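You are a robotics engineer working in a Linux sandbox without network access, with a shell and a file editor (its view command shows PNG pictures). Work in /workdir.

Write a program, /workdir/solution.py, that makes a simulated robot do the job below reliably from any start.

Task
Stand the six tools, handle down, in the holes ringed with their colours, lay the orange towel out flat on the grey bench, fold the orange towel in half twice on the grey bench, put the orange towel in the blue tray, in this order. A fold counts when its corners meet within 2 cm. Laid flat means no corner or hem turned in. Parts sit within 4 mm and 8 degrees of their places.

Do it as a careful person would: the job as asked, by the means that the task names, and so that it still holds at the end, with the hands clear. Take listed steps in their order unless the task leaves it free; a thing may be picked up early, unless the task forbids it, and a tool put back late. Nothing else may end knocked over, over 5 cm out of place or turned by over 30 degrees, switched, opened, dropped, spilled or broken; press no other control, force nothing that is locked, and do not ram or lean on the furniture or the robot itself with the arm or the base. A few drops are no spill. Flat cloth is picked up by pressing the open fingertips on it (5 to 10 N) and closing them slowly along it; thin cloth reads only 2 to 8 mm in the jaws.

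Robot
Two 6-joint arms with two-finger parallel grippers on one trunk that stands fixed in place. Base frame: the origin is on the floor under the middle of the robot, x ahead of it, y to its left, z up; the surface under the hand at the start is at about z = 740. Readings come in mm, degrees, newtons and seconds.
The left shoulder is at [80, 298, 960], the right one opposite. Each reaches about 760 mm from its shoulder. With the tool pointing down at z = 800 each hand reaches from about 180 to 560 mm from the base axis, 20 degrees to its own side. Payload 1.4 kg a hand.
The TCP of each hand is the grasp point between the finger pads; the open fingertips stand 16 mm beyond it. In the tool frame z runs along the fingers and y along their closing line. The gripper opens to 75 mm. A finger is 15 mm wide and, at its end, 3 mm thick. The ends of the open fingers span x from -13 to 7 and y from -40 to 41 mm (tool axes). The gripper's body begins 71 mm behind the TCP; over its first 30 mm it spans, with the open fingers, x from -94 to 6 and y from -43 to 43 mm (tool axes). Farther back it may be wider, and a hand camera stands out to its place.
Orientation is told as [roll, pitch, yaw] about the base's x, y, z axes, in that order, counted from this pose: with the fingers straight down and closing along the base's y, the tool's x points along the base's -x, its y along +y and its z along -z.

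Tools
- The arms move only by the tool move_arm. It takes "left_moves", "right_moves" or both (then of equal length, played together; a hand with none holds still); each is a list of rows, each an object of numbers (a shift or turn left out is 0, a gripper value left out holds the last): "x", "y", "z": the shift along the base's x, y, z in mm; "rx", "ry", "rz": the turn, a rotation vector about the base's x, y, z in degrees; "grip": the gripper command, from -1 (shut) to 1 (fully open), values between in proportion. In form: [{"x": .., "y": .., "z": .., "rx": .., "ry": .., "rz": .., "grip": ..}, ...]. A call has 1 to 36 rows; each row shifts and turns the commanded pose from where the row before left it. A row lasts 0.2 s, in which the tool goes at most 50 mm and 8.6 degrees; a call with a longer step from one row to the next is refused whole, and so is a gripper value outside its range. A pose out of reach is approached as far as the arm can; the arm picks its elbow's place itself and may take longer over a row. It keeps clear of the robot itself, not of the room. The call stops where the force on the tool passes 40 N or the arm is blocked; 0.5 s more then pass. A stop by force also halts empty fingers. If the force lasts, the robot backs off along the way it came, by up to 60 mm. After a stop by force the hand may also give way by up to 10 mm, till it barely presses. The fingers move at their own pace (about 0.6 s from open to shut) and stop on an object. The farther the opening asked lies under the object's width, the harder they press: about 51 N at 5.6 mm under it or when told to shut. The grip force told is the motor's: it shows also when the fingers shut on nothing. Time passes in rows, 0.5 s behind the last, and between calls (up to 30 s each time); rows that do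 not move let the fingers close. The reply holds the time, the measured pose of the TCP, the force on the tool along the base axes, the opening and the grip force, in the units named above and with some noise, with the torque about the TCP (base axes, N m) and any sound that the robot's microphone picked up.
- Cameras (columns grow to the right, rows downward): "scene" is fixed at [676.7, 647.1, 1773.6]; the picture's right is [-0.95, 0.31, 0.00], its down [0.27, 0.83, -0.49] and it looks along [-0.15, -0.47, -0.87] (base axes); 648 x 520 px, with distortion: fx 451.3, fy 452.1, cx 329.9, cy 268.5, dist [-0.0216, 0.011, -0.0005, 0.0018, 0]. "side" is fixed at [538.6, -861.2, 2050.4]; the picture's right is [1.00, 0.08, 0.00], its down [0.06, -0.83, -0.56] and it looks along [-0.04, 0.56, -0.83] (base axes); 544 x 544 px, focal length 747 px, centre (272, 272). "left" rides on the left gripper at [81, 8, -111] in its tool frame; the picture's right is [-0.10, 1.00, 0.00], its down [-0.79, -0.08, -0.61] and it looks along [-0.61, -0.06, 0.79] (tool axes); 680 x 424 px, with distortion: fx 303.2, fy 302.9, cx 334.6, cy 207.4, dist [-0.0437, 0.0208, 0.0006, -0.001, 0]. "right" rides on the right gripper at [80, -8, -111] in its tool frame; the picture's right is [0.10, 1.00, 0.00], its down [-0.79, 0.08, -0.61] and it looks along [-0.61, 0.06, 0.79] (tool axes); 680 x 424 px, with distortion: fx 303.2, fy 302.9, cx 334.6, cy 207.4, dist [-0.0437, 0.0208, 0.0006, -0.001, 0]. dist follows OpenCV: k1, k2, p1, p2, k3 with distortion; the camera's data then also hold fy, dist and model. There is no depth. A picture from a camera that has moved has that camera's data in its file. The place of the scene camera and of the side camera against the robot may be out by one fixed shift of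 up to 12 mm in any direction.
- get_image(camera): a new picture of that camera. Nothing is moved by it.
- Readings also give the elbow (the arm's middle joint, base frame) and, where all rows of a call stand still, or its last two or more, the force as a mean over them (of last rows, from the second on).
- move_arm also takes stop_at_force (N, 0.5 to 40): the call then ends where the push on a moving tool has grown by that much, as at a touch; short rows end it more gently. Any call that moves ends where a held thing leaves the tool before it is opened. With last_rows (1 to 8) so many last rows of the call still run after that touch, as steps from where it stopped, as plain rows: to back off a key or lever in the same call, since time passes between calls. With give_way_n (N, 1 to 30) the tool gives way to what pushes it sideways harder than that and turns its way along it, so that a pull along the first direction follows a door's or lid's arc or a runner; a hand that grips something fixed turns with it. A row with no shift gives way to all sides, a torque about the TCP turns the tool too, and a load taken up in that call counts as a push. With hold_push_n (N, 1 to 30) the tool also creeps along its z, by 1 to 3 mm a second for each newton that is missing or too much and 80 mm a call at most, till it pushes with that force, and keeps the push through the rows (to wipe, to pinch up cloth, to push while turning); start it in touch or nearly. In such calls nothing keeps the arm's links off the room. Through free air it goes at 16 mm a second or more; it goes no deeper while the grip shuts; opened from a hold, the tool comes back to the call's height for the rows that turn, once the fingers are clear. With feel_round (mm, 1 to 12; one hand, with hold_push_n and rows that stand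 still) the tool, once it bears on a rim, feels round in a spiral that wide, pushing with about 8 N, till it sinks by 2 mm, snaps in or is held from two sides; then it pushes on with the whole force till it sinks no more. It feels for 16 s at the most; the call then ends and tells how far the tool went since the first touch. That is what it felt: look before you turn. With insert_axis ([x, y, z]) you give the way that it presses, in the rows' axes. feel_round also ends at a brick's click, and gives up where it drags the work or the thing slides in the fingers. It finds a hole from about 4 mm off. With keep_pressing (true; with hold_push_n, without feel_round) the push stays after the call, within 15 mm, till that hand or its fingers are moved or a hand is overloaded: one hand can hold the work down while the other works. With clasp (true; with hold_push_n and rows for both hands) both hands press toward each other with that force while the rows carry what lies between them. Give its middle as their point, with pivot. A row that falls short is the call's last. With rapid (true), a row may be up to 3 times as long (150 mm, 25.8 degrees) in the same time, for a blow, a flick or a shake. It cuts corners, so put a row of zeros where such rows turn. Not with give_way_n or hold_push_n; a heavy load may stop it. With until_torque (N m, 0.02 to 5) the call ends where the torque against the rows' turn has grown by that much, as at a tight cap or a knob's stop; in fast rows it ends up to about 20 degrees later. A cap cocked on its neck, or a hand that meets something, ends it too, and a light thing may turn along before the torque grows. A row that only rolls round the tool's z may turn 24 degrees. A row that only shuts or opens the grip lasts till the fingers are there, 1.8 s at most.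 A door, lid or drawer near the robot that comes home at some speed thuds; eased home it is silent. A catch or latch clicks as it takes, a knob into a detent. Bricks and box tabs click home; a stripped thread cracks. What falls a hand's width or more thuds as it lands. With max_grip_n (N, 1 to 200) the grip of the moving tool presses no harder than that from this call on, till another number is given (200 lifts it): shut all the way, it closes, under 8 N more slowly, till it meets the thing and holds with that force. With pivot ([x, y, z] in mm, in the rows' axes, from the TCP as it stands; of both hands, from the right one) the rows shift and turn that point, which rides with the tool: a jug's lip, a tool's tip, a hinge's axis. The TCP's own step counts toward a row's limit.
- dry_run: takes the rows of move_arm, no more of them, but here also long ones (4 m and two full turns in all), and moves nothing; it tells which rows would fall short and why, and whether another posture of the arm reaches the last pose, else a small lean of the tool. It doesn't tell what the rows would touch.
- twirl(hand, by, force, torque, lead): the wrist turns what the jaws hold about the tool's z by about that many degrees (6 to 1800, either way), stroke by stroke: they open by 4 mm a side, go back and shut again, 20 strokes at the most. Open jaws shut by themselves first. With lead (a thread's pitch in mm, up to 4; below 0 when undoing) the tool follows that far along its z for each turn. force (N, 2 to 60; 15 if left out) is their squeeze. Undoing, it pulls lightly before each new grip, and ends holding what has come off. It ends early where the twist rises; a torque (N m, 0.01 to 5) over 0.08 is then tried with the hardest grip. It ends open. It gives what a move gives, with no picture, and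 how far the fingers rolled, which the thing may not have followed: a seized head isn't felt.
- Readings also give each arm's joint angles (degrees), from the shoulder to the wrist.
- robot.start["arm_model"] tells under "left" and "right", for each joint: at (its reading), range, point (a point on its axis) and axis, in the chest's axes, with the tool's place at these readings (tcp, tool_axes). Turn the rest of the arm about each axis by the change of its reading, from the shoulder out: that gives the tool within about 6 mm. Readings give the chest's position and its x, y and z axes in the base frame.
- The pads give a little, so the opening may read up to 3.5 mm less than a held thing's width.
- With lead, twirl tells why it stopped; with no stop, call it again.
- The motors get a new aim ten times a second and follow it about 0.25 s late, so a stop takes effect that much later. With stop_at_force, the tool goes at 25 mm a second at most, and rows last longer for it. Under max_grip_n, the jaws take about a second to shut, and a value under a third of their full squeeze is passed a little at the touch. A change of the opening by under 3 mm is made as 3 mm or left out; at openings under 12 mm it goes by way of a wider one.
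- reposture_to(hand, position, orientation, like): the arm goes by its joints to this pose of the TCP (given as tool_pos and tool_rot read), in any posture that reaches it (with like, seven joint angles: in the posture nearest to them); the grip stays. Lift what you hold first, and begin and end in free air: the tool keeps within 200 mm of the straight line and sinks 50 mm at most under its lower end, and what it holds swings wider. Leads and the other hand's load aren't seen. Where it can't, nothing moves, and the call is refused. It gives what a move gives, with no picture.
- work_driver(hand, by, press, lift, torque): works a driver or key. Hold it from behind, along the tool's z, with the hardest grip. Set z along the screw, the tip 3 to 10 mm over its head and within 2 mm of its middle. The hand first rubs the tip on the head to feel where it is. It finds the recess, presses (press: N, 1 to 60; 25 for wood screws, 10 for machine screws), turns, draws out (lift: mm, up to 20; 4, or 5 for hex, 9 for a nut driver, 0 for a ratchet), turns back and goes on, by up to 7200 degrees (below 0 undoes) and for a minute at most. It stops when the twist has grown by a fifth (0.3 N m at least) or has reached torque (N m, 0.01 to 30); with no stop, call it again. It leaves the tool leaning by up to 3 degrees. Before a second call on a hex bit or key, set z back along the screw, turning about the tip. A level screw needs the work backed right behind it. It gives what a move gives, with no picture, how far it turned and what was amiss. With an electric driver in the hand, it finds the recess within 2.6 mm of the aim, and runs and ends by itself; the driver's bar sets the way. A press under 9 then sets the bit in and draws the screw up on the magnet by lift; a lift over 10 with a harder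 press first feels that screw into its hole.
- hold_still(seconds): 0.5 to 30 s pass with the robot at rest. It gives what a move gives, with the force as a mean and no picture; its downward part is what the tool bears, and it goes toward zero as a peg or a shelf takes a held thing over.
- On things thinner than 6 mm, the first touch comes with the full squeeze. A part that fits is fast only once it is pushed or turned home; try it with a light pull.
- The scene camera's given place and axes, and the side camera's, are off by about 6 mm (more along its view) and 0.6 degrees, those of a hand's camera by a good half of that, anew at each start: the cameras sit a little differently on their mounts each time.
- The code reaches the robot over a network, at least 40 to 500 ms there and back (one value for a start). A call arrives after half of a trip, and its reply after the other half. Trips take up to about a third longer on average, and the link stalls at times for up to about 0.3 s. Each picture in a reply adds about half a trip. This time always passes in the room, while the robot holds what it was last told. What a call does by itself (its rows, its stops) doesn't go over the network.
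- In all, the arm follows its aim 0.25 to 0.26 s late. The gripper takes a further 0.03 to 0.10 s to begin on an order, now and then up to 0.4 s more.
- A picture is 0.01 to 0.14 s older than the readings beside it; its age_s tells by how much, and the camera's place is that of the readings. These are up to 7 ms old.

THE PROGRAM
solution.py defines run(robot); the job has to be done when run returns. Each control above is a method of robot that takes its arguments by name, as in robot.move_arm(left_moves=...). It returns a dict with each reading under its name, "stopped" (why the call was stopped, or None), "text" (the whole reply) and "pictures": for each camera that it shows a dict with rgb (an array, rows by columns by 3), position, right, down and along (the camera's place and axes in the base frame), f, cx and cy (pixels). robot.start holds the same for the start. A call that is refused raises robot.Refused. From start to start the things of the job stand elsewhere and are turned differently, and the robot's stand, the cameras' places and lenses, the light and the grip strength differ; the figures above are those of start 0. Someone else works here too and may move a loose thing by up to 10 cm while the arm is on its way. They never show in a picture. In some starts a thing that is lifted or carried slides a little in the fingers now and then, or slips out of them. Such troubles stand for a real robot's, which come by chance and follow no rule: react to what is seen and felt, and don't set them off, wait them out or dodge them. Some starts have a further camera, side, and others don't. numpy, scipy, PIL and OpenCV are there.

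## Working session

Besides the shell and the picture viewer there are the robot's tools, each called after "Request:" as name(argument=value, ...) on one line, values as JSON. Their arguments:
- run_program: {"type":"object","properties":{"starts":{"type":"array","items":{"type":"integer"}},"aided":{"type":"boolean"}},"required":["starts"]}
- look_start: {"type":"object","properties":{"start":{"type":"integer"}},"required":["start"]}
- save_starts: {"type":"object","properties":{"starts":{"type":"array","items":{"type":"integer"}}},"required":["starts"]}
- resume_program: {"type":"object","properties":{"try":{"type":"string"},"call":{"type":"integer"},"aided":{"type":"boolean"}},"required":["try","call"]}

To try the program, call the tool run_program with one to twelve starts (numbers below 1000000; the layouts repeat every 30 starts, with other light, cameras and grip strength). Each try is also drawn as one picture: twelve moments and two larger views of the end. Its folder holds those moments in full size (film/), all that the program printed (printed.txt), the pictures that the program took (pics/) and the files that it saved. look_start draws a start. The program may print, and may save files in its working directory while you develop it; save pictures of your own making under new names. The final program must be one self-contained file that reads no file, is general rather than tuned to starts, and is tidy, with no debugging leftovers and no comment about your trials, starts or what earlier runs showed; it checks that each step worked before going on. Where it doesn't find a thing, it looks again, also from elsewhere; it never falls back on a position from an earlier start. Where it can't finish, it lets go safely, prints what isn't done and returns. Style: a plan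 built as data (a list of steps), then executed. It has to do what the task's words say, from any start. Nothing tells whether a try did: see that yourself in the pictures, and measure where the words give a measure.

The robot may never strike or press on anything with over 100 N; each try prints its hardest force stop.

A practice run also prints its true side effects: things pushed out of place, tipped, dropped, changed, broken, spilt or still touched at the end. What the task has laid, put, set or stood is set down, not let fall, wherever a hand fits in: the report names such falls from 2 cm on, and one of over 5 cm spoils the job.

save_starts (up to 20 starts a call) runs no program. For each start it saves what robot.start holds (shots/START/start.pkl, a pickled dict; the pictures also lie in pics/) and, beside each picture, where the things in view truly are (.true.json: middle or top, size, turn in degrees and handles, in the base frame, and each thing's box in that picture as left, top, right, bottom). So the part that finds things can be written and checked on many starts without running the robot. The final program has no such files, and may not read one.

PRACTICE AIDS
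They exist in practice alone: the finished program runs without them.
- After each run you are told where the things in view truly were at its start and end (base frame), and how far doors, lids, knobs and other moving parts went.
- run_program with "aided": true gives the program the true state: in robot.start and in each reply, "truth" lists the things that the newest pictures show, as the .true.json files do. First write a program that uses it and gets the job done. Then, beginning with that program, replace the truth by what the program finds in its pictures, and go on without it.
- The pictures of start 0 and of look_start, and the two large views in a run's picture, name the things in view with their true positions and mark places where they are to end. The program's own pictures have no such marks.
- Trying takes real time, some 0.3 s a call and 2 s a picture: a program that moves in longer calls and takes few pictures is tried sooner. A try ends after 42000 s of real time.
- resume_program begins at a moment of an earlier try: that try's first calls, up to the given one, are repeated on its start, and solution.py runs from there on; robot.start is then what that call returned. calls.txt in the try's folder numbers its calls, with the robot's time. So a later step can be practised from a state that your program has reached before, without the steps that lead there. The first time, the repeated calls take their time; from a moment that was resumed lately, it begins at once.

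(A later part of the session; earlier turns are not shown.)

Request:
run_program(starts=[61,63,68,71,72,73,74,76], aided=true)

```text
start 61: the program ran to its end; ended at 521 s after 263 calls; force stops 0; side effects: towel tray was pushed out of place; picture: runs/057_start61/film.png
truly, at the start (base frame, mm): tool stand middle [625.0, 211.0, 772.0], turned -99.0 degrees; red mop brush middle [343.0, 256.0, 770.0], turned -9.0 degrees; blue ball stylus middle [386.0, 251.0, 770.0], turned -9.0 degrees; yellow sponge stick middle [428.0, 244.0, 770.0], turned -9.0 degrees; green rubber shaper middle [471.0, 241.0, 770.0], turned -9.0 degrees; purple liner brush middle [513.0, 231.0, 770.0], turned -9.0 degrees; black hole punch middle [556.0, 224.0, 770.0], turned -9.0 degrees; orange towel middle [509.0, -27.0, 762.0], its own corners [[435.0, 19.0, 743.0], [503.0, -89.0, 745.0], [628.0, -125.0, 747.0], [494.0, 34.0, 764.0]], 30% lying open; grey bench top [530.0, -35.0, 740.0], turned -90.0 degrees; blue tray top [501.0, -352.0, 744.0], turned -89.0 degrees; tool board middle [491.0, 231.0, 754.0], turned -99.0 degrees; blue tray middle [501.0, -352.0, 755.0], turned -89.0 degrees
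truly, at the end (base frame, mm): tool stand middle [625.0, 211.0, 772.0], turned -99.0 degrees; red mop brush middle [343.0, 256.0, 770.0], turned -9.0 degrees; blue ball stylus middle [386.0, 251.0, 770.0], turned -9.0 degrees; yellow sponge stick middle [428.0, 244.0, 770.0], turned -9.0 degrees; green rubber shaper middle [471.0, 241.0, 770.0], turned -9.0 degrees; purple liner brush middle [513.0, 231.0, 770.0], turned -9.0 degrees; black hole punch middle [556.0, 224.0, 770.0], turned -9.0 degrees; orange towel middle [398.0, -87.0, 757.0], its own corners [[462.0, 9.0, 752.0], [475.0, -10.0, 743.0], [451.0, 26.0, 745.0], [454.0, -1.0, 772.0]], 25% lying open; grey bench top [530.0, -35.0, 740.0], turned -90.0 degrees; blue tray top [509.0, -409.0, 744.0], turned -90.0 degrees; tool board middle [491.0, 231.0, 754.0], turned -99.0 degrees; blue tray middle [509.0, -409.0, 755.0], turned -90.0 degrees
Could not put the towel in the tray: not quartered.

start 63: the program ran to its end; ended at 449 s after 225 calls; force stops 0; side effects: none; picture: runs/057_start63/film.png
truly, at the start (base frame, mm): tool stand middle [526.0, 233.0, 772.0], turned -98.0 degrees; red mop brush middle [244.0, 274.0, 770.0], turned -8.0 degrees; blue ball stylus middle [287.0, 270.0, 770.0], turned -8.0 degrees; yellow sponge stick middle [329.0, 263.0, 770.0], turned -8.0 degrees; green rubber shaper middle [372.0, 261.0, 770.0], turned -8.0 degrees; purple liner brush middle [414.0, 251.0, 770.0], turned -8.0 degrees; black hole punch middle [457.0, 245.0, 770.0], turned -8.0 degrees; orange towel middle [459.0, -77.0, 762.0], its own corners [[385.0, -31.0, 743.0], [453.0, -139.0, 745.0], [578.0, -175.0, 747.0], [444.0, -16.0, 764.0]], 30% lying open; grey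 bench top [480.0, -85.0, 740.0], turned -90.0 degrees; blue tray top [564.0, -375.0, 744.0], turned -92.0 degrees; tool board middle [392.0, 251.0, 754.0], turned -98.0 degrees
truly, at the end (base frame, mm): tool stand middle [526.0, 233.0, 772.0], turned -98.0 degrees; red mop brush middle [244.0, 274.0, 770.0], turned -8.0 degrees; blue ball stylus middle [287.0, 270.0, 770.0], turned -8.0 degrees; yellow sponge stick middle [329.0, 263.0, 770.0], turned -8.0 degrees; green rubber shaper middle [372.0, 261.0, 770.0], turned -8.0 degrees; purple liner brush middle [414.0, 251.0, 770.0], turned -8.0 degrees; black hole punch middle [457.0, 245.0, 770.0], turned -8.0 degrees; orange towel middle [462.0, -62.0, 743.0], its own corners [[256.0, -211.0, 743.0], [271.0, 78.0, 743.0], [663.0, 89.0, 743.0], [666.0, -203.0, 751.0]], 99% lying open; grey bench top [480.0, -85.0, 740.0], turned -90.0 degrees; blue tray top [575.0, -392.0, 744.0], turned -89.0 degrees; tool board middle [392.0, 251.0, 754.0], turned -98.0 degrees; blue tray middle [575.0, -392.0, 755.0], turned -89.0 degrees
Taking the towel up again: the towel is not in the left hand.
Could not lay the towel flat: it does not come to lie flat.

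start 68: the program ran to its end; ended at 522 s after 269 calls; force stops 0; side effects: towel tray was pushed out of place; picture: runs/057_start68/film.png
truly, at the start (base frame, mm): tool stand middle [562.0, 202.0, 772.0], turned -110.0 degrees; red mop brush middle [295.0, 302.0, 770.0], turned -20.0 degrees; blue ball stylus middle [336.0, 289.0, 770.0], turned -20.0 degrees; yellow sponge stick middle [376.0, 273.0, 770.0], turned -20.0 degrees; green rubber shaper middle [418.0, 262.0, 770.0], turned -20.0 degrees; purple liner brush middle [457.0, 244.0, 770.0], turned -20.0 degrees; black hole punch middle [497.0, 228.0, 770.0], turned -20.0 degrees; orange towel middle [508.0, -28.0, 762.0], its own corners [[435.0, 20.0, 743.0], [503.0, -89.0, 745.0], [628.0, -124.0, 747.0], [490.0, 29.0, 764.0]], 29% lying open; grey bench top [530.0, -35.0, 740.0], turned -90.0 degrees; blue tray top [479.0, -308.0, 744.0], turned -94.0 degrees; tool board middle [435.0, 248.0, 754.0], turned -110.0 degrees; blue tray middle [479.0, -308.0, 755.0], turned -94.0 degrees
truly, at the end (base frame, mm): tool stand middle [562.0, 202.0, 772.0], turned -110.0 degrees; red mop brush middle [295.0, 302.0, 770.0], turned -20.0 degrees; blue ball stylus middle [336.0, 289.0, 770.0], turned -20.0 degrees; yellow sponge stick middle [376.0, 273.0, 770.0], turned -20.0 degrees; green rubber shaper middle [418.0, 262.0, 770.0], turned -20.0 degrees; purple liner brush middle [457.0, 244.0, 770.0], turned -20.0 degrees; black hole punch middle [497.0, 228.0, 770.0], turned -20.0 degrees; orange towel middle [555.0, -51.0, 755.0], its own corners [[445.0, -61.0, 747.0], [577.0, 36.0, 748.0], [705.0, -42.0, 743.0], [541.0, -273.0, 767.0]], 42% lying open; grey bench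 top [530.0, -35.0, 740.0], turned -90.0 degrees; blue tray top [487.0, -417.0, 744.0], turned -91.0 degrees; tool board middle [435.0, 248.0, 754.0], turned -110.0 degrees; blue tray middle [487.0, -417.0, 755.0], turned -91.0 degrees
Could not lay the towel flat: it does not come to lie flat.

start 71: the program ran to its end; ended at 506 s after 251 calls; force stops 0; side effects: towel tray was pushed out of place; picture: runs/057_start71/film.png
truly, at the start (base frame, mm): tool stand middle [588.0, 245.0, 772.0], turned -97.0 degrees; red mop brush middle [306.0, 283.0, 770.0], turned -7.0 degrees; blue ball stylus middle [348.0, 280.0, 770.0], turned -7.0 degrees; yellow sponge stick middle [391.0, 273.0, 770.0], turned -7.0 degrees; green rubber shaper middle [434.0, 271.0, 770.0], turned -7.0 degrees; purple liner brush middle [476.0, 262.0, 770.0], turned -7.0 degrees; black hole punch middle [519.0, 256.0, 770.0], turned -7.0 degrees; orange towel middle [506.0, 22.0, 763.0], its own corners [[436.0, 70.0, 743.0], [503.0, -39.0, 745.0], [629.0, -74.0, 747.0], [479.0, 71.0, 773.0]], 28% lying open; grey bench top [530.0, 15.0, 740.0], turned -90.0 degrees; blue tray top [579.0, -314.0, 744.0], turned -85.0 degrees; tool board middle [454.0, 262.0, 754.0], turned -97.0 degrees
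truly, at the end (base frame, mm): tool stand middle [588.0, 245.0, 772.0], turned -97.0 degrees; red mop brush middle [306.0, 283.0, 770.0], turned -7.0 degrees; blue ball stylus middle [348.0, 280.0, 770.0], turned -7.0 degrees; yellow sponge stick middle [391.0, 273.0, 770.0], turned -7.0 degrees; green rubber shaper middle [434.0, 271.0, 770.0], turned -7.0 degrees; purple liner brush middle [476.0, 262.0, 770.0], turned -7.0 degrees; black hole punch middle [519.0, 256.0, 770.0], turned -7.0 degrees; orange towel middle [527.0, -61.0, 746.0], its own corners [[616.0, -197.0, 757.0], [612.0, 88.0, 759.0], [353.0, 84.0, 743.0], [354.0, -212.0, 743.0]], 73% lying open; grey bench top [530.0, 15.0, 740.0], turned -90.0 degrees; blue tray top [570.0, -379.0, 744.0], turned -91.0 degrees; tool board middle [454.0, 262.0, 754.0], turned -97.0 degrees; blue tray middle [570.0, -379.0, 755.0], turned -91.0 degrees
Taking the towel up again: the right hand cannot get at the towel.
Could not lay the towel flat: it does not come to lie flat.

start 72: the program ran to its end; ended at 467 s after 231 calls; force stops 0; side effects: towel tray was pushed out of place; picture: runs/057_start72/film.png
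truly, at the start (base frame, mm): tool stand middle [531.0, 258.0, 772.0], turned -89.0 degrees; red mop brush middle [246.0, 257.0, 770.0], turned 1.0 degrees; blue ball stylus middle [289.0, 259.0, 770.0], turned 1.0 degrees; yellow sponge stick middle [332.0, 259.0, 770.0], turned 1.0 degrees; green rubber shaper middle [375.0, 263.0, 770.0], turned 1.0 degrees; purple liner brush middle [418.0, 260.0, 770.0], turned 1.0 degrees; black hole punch middle [461.0, 260.0, 770.0], turned 1.0 degrees; orange towel middle [457.0, 21.0, 763.0], its own corners [[386.0, 70.0, 743.0], [453.0, -39.0, 745.0], [578.0, -74.0, 747.0], [430.0, 72.0, 772.0]], 28% lying open; grey bench top [480.0, 15.0, 740.0], turned -90.0 degrees; blue tray top [420.0, -250.0, 744.0], turned -85.0 degrees; tool board middle [395.0, 256.0, 754.0], turned -89.0 degrees; blue tray middle [420.0, -250.0, 755.0], turned -85.0 degrees
truly, at the end (base frame, mm): tool stand middle [531.0, 258.0, 772.0], turned -89.0 degrees; red mop brush middle [246.0, 257.0, 770.0], turned 1.0 degrees; blue ball stylus middle [289.0, 259.0, 770.0], turned 1.0 degrees; yellow sponge stick middle [332.0, 259.0, 770.0], turned -1.0 degrees; green rubber shaper middle [375.0, 263.0, 770.0], turned 1.0 degrees; purple liner brush middle [418.0, 260.0, 770.0], turned 1.0 degrees; black hole punch middle [461.0, 260.0, 770.0], turned 1.0 degrees; orange towel middle [357.0, -36.0, 756.0], its own corners [[400.0, 77.0, 749.0], [404.0, 69.0, 744.0], [405.0, 58.0, 743.0], [410.0, 58.0, 767.0]], 24% lying open; grey bench top [480.0, 15.0, 740.0], turned -90.0 degrees; blue tray top [412.0, -368.0, 744.0], turned -91.0 degrees; tool board middle [395.0, 256.0, 754.0], turned -89.0 degrees; blue tray middle [412.0, -368.0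, 755.0], turned -91.0 degrees
Could not put the towel in the tray: not quartered.

start 73: the program ran to its end; ended at 597 s after 318 calls; force stops 0; side effects: towel tray was pushed out of place; picture: runs/057_start73/film.png
truly, at the start (base frame, mm): tool stand middle [560.0, 276.0, 772.0], turned -103.0 degrees; red mop brush middle [283.0, 344.0, 770.0], turned -13.0 degrees; blue ball stylus middle [325.0, 336.0, 770.0], turned -13.0 degrees; yellow sponge stick middle [367.0, 325.0, 770.0], turned -13.0 degrees; green rubber shaper middle [409.0, 318.0, 770.0], turned -13.0 degrees; purple liner brush middle [450.0, 305.0, 770.0], turned -13.0 degrees; black hole punch middle [492.0, 295.0, 770.0], turned -13.0 degrees; orange towel middle [459.0, 23.0, 762.0], its own corners [[385.0, 69.0, 743.0], [453.0, -39.0, 745.0], [578.0, -75.0, 747.0], [444.0, 84.0, 764.0]], 30% lying open; grey bench top [480.0, 15.0, 740.0], turned -90.0 degrees; blue tray top [449.0, -284.0, 744.0], turned -95.0 degrees; tool board middle [428.0, 307.0, 754.0], turned -103.0 degrees; blue tray middle [449.0, -284.0, 755.0], turned -95.0 degrees
truly, at the end (base frame, mm): tool stand middle [560.0, 276.0, 772.0], turned -103.0 degrees; red mop brush middle [283.0, 344.0, 770.0], turned -13.0 degrees; blue ball stylus middle [325.0, 336.0, 770.0], turned -13.0 degrees; yellow sponge stick middle [367.0, 325.0, 770.0], turned -13.0 degrees; green rubber shaper middle [409.0, 318.0, 770.0], turned -13.0 degrees; purple liner brush middle [450.0, 305.0, 770.0], turned -13.0 degrees; black hole punch middle [492.0, 295.0, 770.0], turned -13.0 degrees; orange towel middle [486.0, -44.0, 749.0], its own corners [[375.0, -147.0, 743.0], [314.0, 102.0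, 743.0], [599.0, 87.0, 756.0], [612.0, -112.0, 768.0]], 62% lying open; grey bench top [480.0, 15.0, 740.0], turned -90.0 degrees; blue tray top [456.0, -345.0, 744.0], turned -90.0 degrees; tool board middle [428.0, 307.0, 754.0], turned -103.0 degrees; blue tray middle [456.0, -345.0, 755.0], turned -90.0 degrees
Could not put the towel in the tray: not quartered.
Could not lay the towel flat: it does not come to lie flat.

start 74: the program ran to its end; ended at 525 s after 268 calls; force stops 0; side effects: none; picture: runs/057_start74/film.png
truly, at the start (base frame, mm): tool stand middle [541.0, 279.0, 772.0], turned -89.0 degrees; red mop brush middle [255.0, 274.0, 770.0], turned 1.0 degrees; blue ball stylus middle [298.0, 277.0, 770.0], turned 1.0 degrees; yellow sponge stick middle [341.0, 277.0, 770.0], turned 1.0 degrees; green rubber shaper middle [384.0, 282.0, 770.0], turned 1.0 degrees; purple liner brush middle [427.0, 279.0, 770.0], turned 1.0 degrees; black hole punch middle [470.0, 280.0, 770.0], turned 1.0 degrees; orange towel middle [409.0, -77.0, 762.0], its own corners [[335.0, -31.0, 743.0], [403.0, -139.0, 745.0], [528.0, -175.0, 747.0], [394.0, -16.0, 764.0]], 30% lying open; grey bench top [430.0, -85.0, 740.0], turned -90.0 degrees; blue tray top [301.0, -385.0, 744.0], turned -100.0 degrees; tool board middle [405.0, 276.0, 754.0], turned -89.0 degrees; blue tray middle [301.0, -385.0, 755.0], turned -100.0 degrees
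truly, at the end (base frame, mm): tool stand middle [541.0, 279.0, 772.0], turned -89.0 degrees; red mop brush middle [255.0, 274.0, 770.0], turned 1.0 degrees; blue ball stylus middle [298.0, 277.0, 770.0], turned 1.0 degrees; yellow sponge stick middle [341.0, 277.0, 770.0], turned 1.0 degrees; green rubber shaper middle [384.0, 282.0, 770.0], turned 1.0 degrees; purple liner brush middle [427.0, 279.0, 770.0], turned 1.0 degrees; black hole punch middle [470.0, 280.0, 770.0], turned 1.0 degrees; orange towel middle [368.0, -18.0, 756.0], its own corners [[449.0, 60.0, 755.0], [451.0, 63.0, 745.0], [439.0, 92.0, 743.0], [429.0, 51.0, 772.0]], 25% lying open; grey bench top [430.0, -85.0, 740.0], turned -90.0 degrees; blue tray top [301.0, -385.0, 744.0], turned -100.0 degrees; tool board middle [405.0, 276.0, 754.0], turned -89.0 degrees; blue tray middle [301.0, -385.0, 755.0], turned -100.0 degrees
Could not put the towel in the tray: not quartered.

start 76: the program ran to its end; ended at 518 s after 258 calls; force stops 0; side effects: towel tray was pushed out of place; picture: runs/057_start76/film.png
truly, at the start (base frame, mm): tool stand middle [635.0, 263.0, 772.0], turned -92.0 degrees; red mop brush middle [349.0, 273.0, 770.0], turned -2.0 degrees; blue ball stylus middle [392.0, 274.0, 770.0], turned -2.0 degrees; yellow sponge stick middle [435.0, 272.0, 770.0], turned -2.0 degrees; green rubber shaper middle [478.0, 274.0, 770.0], turned -2.0 degrees; purple liner brush middle [521.0, 269.0, 770.0], turned -2.0 degrees; black hole punch middle [564.0, 268.0, 770.0], turned -2.0 degrees; orange towel middle [558.0, 22.0, 762.0], its own corners [[485.0, 70.0, 743.0], [553.0, -39.0, 745.0], [678.0, -74.0, 747.0], [540.0, 80.0, 763.0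]], 29% lying open; grey bench top [580.0, 15.0, 740.0], turned -90.0 degrees; blue tray top [421.0, -303.0, 744.0], turned -88.0 degrees; blue tray middle [421.0, -303.0, 755.0], turned -88.0 degrees; tool board middle [499.0, 267.0, 754.0], turned -92.0 degrees
truly, at the end (base frame, mm): tool stand middle [635.0, 263.0, 772.0], turned -92.0 degrees; red mop brush middle [349.0, 273.0, 770.0], turned -2.0 degrees; blue ball stylus middle [392.0, 274.0, 770.0], turned -2.0 degrees; yellow sponge stick middle [435.0, 272.0, 770.0], turned -2.0 degrees; green rubber shaper middle [478.0, 274.0, 770.0], turned -2.0 degrees; purple liner brush middle [521.0, 270.0, 770.0], turned -2.0 degrees; black hole punch middle [564.0, 268.0, 770.0], turned -2.0 degrees; orange towel middle [527.0, -57.0, 747.0], its own corners [[372.0, -228.0, 743.0], [339.0, 66.0, 743.0], [628.0, 96.0, 765.0], [624.0, -173.0, 765.0]], 71% lying open; grey bench top [580.0, 15.0, 740.0], turned -90.0 degrees; blue tray top [416.0, -358.0, 744.0], turned -91.0 degrees; tool board middle [499.0, 267.0, 754.0], turned -92.0 degrees; blue tray middle [416.0, -358.0, 755.0], turned -91.0 degrees
Taking the towel up again: the towel is not in the right hand.
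Taking the towel up again: the towel is not in view.
Could not lay the towel flat: it does not come to lie flat.
```

```bash
cd /workdir/dev; python3 v.py 057 | cut -c1-1100
```

```text
61: tray |0.3 R2:12/f0.18/w3.6 trail340 L0:8/f0.12/w4.4 S380>374 S470>459 flaps L3:16/f0.14/w3.9 A2(89,75 w296 z8 71%) |0.71 L0:5/f0.08/w3.6 R1:10/f0.11/w4.2 T3(407,399 w295 z5 93%) |0.96 |1.0 <DONE #155 t320 1.0 755.0 [287. 504. 408. 409. 499. 296.]>
    pinch/w6.5,5.2 <DONE #180 t363 0.53 766.0 [273. 269.  30.  14. 298. 295.]>
    <NOT #195 t394 0.52 765.0 [271. 265.  29.  14. 297. 292.]>
    <NOT #206 t416 0.52 765.0 [269. 263.  30.  14. 296. 290.]>
    <DONE #217 t438 0.52 765.0 [273. 267.  30.  14. 299. 294.]>
    pinch/w6.2,5.7 <DONE #241 t477 0.26 776.0 [27.  6. 13. 23. 17.  7.]>
    pinch/w9.9 !not quartered! <NOT #263 t519 0.25 789.0 [23. 20. 13. 43. 23. 27.]>
63: tray |0.3 R2:85/f0.19/w4.8 trail297 L0:7/f0.06/w2.7 REPLY {'stopped': 'stopped in row 5 (left hand): the held thing left the to !the towel is not in the left hand!
    |0.22 pinch/w7.8 trail204 L1:51/f0.06/w4.3 S285>278 S380>339 trail233 R3:68/f0.25/w6.2 S285>277 S380>342 trail269 L1:46/f0.16/w4.8 S380>365 S470>401 flaps L2:64/f0.10/w4.1 A2(120,151 w265 z39 56%) |0.59 L1:9/f0.06/w4.1 R0:17/f0.11/w3.8 T3(412,388 w293 z11 92%) |0.94 |0.99 !it does not come to lie flat! <NOT #225 t448 0.99 756.0 [289. 506. 410. 392. 485. 292.]>
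68: tray |0.29 R2:8/f0.12/w4.7 trail335 L0:71/f0.27/w4.1 S380>374 S470>429 flaps L3:8/f0.14/w4.3 A2(80,84 w296 z11 71%) |0.71 L0:1/f0.03/w2.9 R1:8/f0.19/w4.1 T3(388,434 w295 z9 93%) |0.94 |0.99 <DONE #158 t305 1.0 752.0 [292. 505. 406. 412. 502. 295.]>
    pinch/w4.0,4.0 <NOT #183 t345 0.5 780.0 [272. 272.  29.  48. 297. 294.]>
    |0.5 pinch/w6.7 trail146 L0:7/f0.23/w3.1 S285>274 S380>312 trail339 R2:6/f0.18/w3.4 S380>372 S470>410 flaps L1:190/f0.80/w4.3 A2(200,331 w235 z57 41%) |0.42 !it does not come to lie flat! <NOT #269 t521 0.42 792.0 [164. 261. 233. 150. 311. 283.]>
71: tray |0.28 R2:27/f0.14/w3.1 trail388 L0:31/f0.27/w6.5 S470>454 flaps R1:76/f0.05/w4.7 A2(191,73 w118 z7 33%) |0.35 pinch/w4.7 trail291 L1:73/f0.17/w4.0 S380>343 trail275 R2:74/f0.11/w4.3 S380>364 S470>387 flaps !the right hand cannot get at the towel!
    |0.41 R1:30/f0.80/w8.1 trail234 L1:34/f0.80/w4.3 S285>278 S380>323 trail309 R3:73/f0.12/w4.3 S380>371 S470>422 flaps R0:16/f0.13/w4.3 A2(81,82 w296 z3 72%) |0.73 !it does not come to lie flat! <NOT #251 t505 0.73 768.0 [285. 385. 262. 259. 396. 296.]>
72: tray |0.28 R2:18/f0.09/w3.6 trail355 L0:74/f0.80/w4.8 S470>446 flaps L3:5/f0.15/w4.0 A2(77,44 w294 z17 75%) |0.75 L0:5/f0.04/w3.8 R1:10/f0.13/w4.6 T3(377,380 w296 z6 89%) |0.92 <DONE #145 t309 1.0 755.0 [288. 493. 409. 399. 503. 294.]>
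    pinch/w4.0,3.4 <DONE #171 t354 0.53 760.0 [288. 273.  26.  21. 310. 296.]>
    <DONE #186 t385 0.52 760.0 [288. 272.  25.  21. 310. 295.]>
    pinch/w6.5,8.0 <DONE #210 t424 0.26 783.0 [16. 12. 11. 22.  5. 18.]>
    pinch/w10.7 !not quartered! <NOT #231 t465 0.24 785.0 [ 9. 20. 21. 11. 13.  5.]>
73: tray |0.3 R2:8/f0.10/w3.6 trail374 L0:22/f0.09/w3.8 S470>457 flaps L3:9/f0.09/w4.0 A2(61,48 w296 z11 76%) |0.76 L0:4/f0.07/w4.0 R1:3/f0.03/w4.6 T3(429,431 w296 z4 100%) <DONE #134 t263 1.0 750.0 [291. 507. 407. 412. 501. 296.]>
    pinch/w4.2,5.2 <DONE #158 t299 0.51 760.0 [291. 277.  23.  17. 308. 295.]>
    <NOT #174 t328 0.52 761.0 [289. 275.  23.  17. 306. 292.]>
    <DONE #186 t350 0.52 760.0 [290. 277.  22.  16. 306. 294.]>
    pinch/w3.8,12.4 <DONE #211 t386 0.27 780.0 [11.  7. 14. 18. 19. 15.]>
    pinch/w8.6 !not quartered! <NOT #232 t422 0.23 789.0 [18. 36. 21. 46. 17. 32.]>
    |0.23 pinch/w8.0 trail106 L1:8/f0.21/w3.8 S285>261 trail343 R3:28/f0.07/w6.4 S470>454 flaps L2:9/f0.10/w4.6 A2(69,130 w256 z3 62%) |0.62 !it does not come to lie flat! <NOT #318 t596 0.62 798.0 [256. 324. 240. 285. 367. 199.]>
74: |0.3 R2:11/f0.08/w3.6 trail361 L0:13/f0.11/w4.5 S470>460 flaps L3:12/f0.10/w3.9 A2(80,53 w293 z10 77%) |0.77 L0:9/f0.08/w4.5 R1:9/f0.09/w5.0 T3(386,417 w296 z3 89%) |0.9 L0:11/f0.11/w4.8 R1:8/f0.11/w4.2 T3(397,373 w296 z3 88%) |0.9 <DONE #166 t342 0.99 755.0 [287. 497. 406. 404. 500. 295.]>
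    pinch/w6.4,5.9 <DONE #190 t382 0.53 761.0 [289. 278.  21.  14. 306. 296.]>
    <DONE #206 t413 0.52 760.0 [288. 277.  21.  14. 306. 296.]>
    pinch/w6.2,12.3 <DONE #231 t451 0.27 778.0 [12.  8. 14. 15. 12.  9.]>
    pinch/w11.8 pinch/w9.0 !not quartered! <NOT #268 t523 0.25 792.0 [ 4. 34. 22. 31. 25. 42.]>
76: tray |0.29 R2:10/f0.23/w5.0 trail308 L0:3/f0.08/w4.0 S380>378 S470>456 flaps L3:65/f0.27/w4.2 REPLY {'stopped': 'stopped in row 22 (right hand): the held thing left the  !the towel is not in the right hand!
    |0.22 pinch/w15.5 trail207 L1:19/f0.12/w4.0 S285>284 S380>345 trail341 R3:6/f0.16/w4.8 S380>375 S470>455 flaps L2:3/f0.12/w4.0 A2(73,92 w295 z14 71%) |0.71 L1:3/f0.03/w3.8 !the towel is not in view!
    |0.63 R0:7/f0.09/w2.5 trail351 L2:51/f0.05/w4.5 S470>455 flaps R3:9/f0.17/w4.8 A2(67,100 w295 z3 71%) |0.71 !it does not come to lie flat! <NOT #258 t517 0.71 779.0 [296. 413. 258. 291. 372. 269.]>
```

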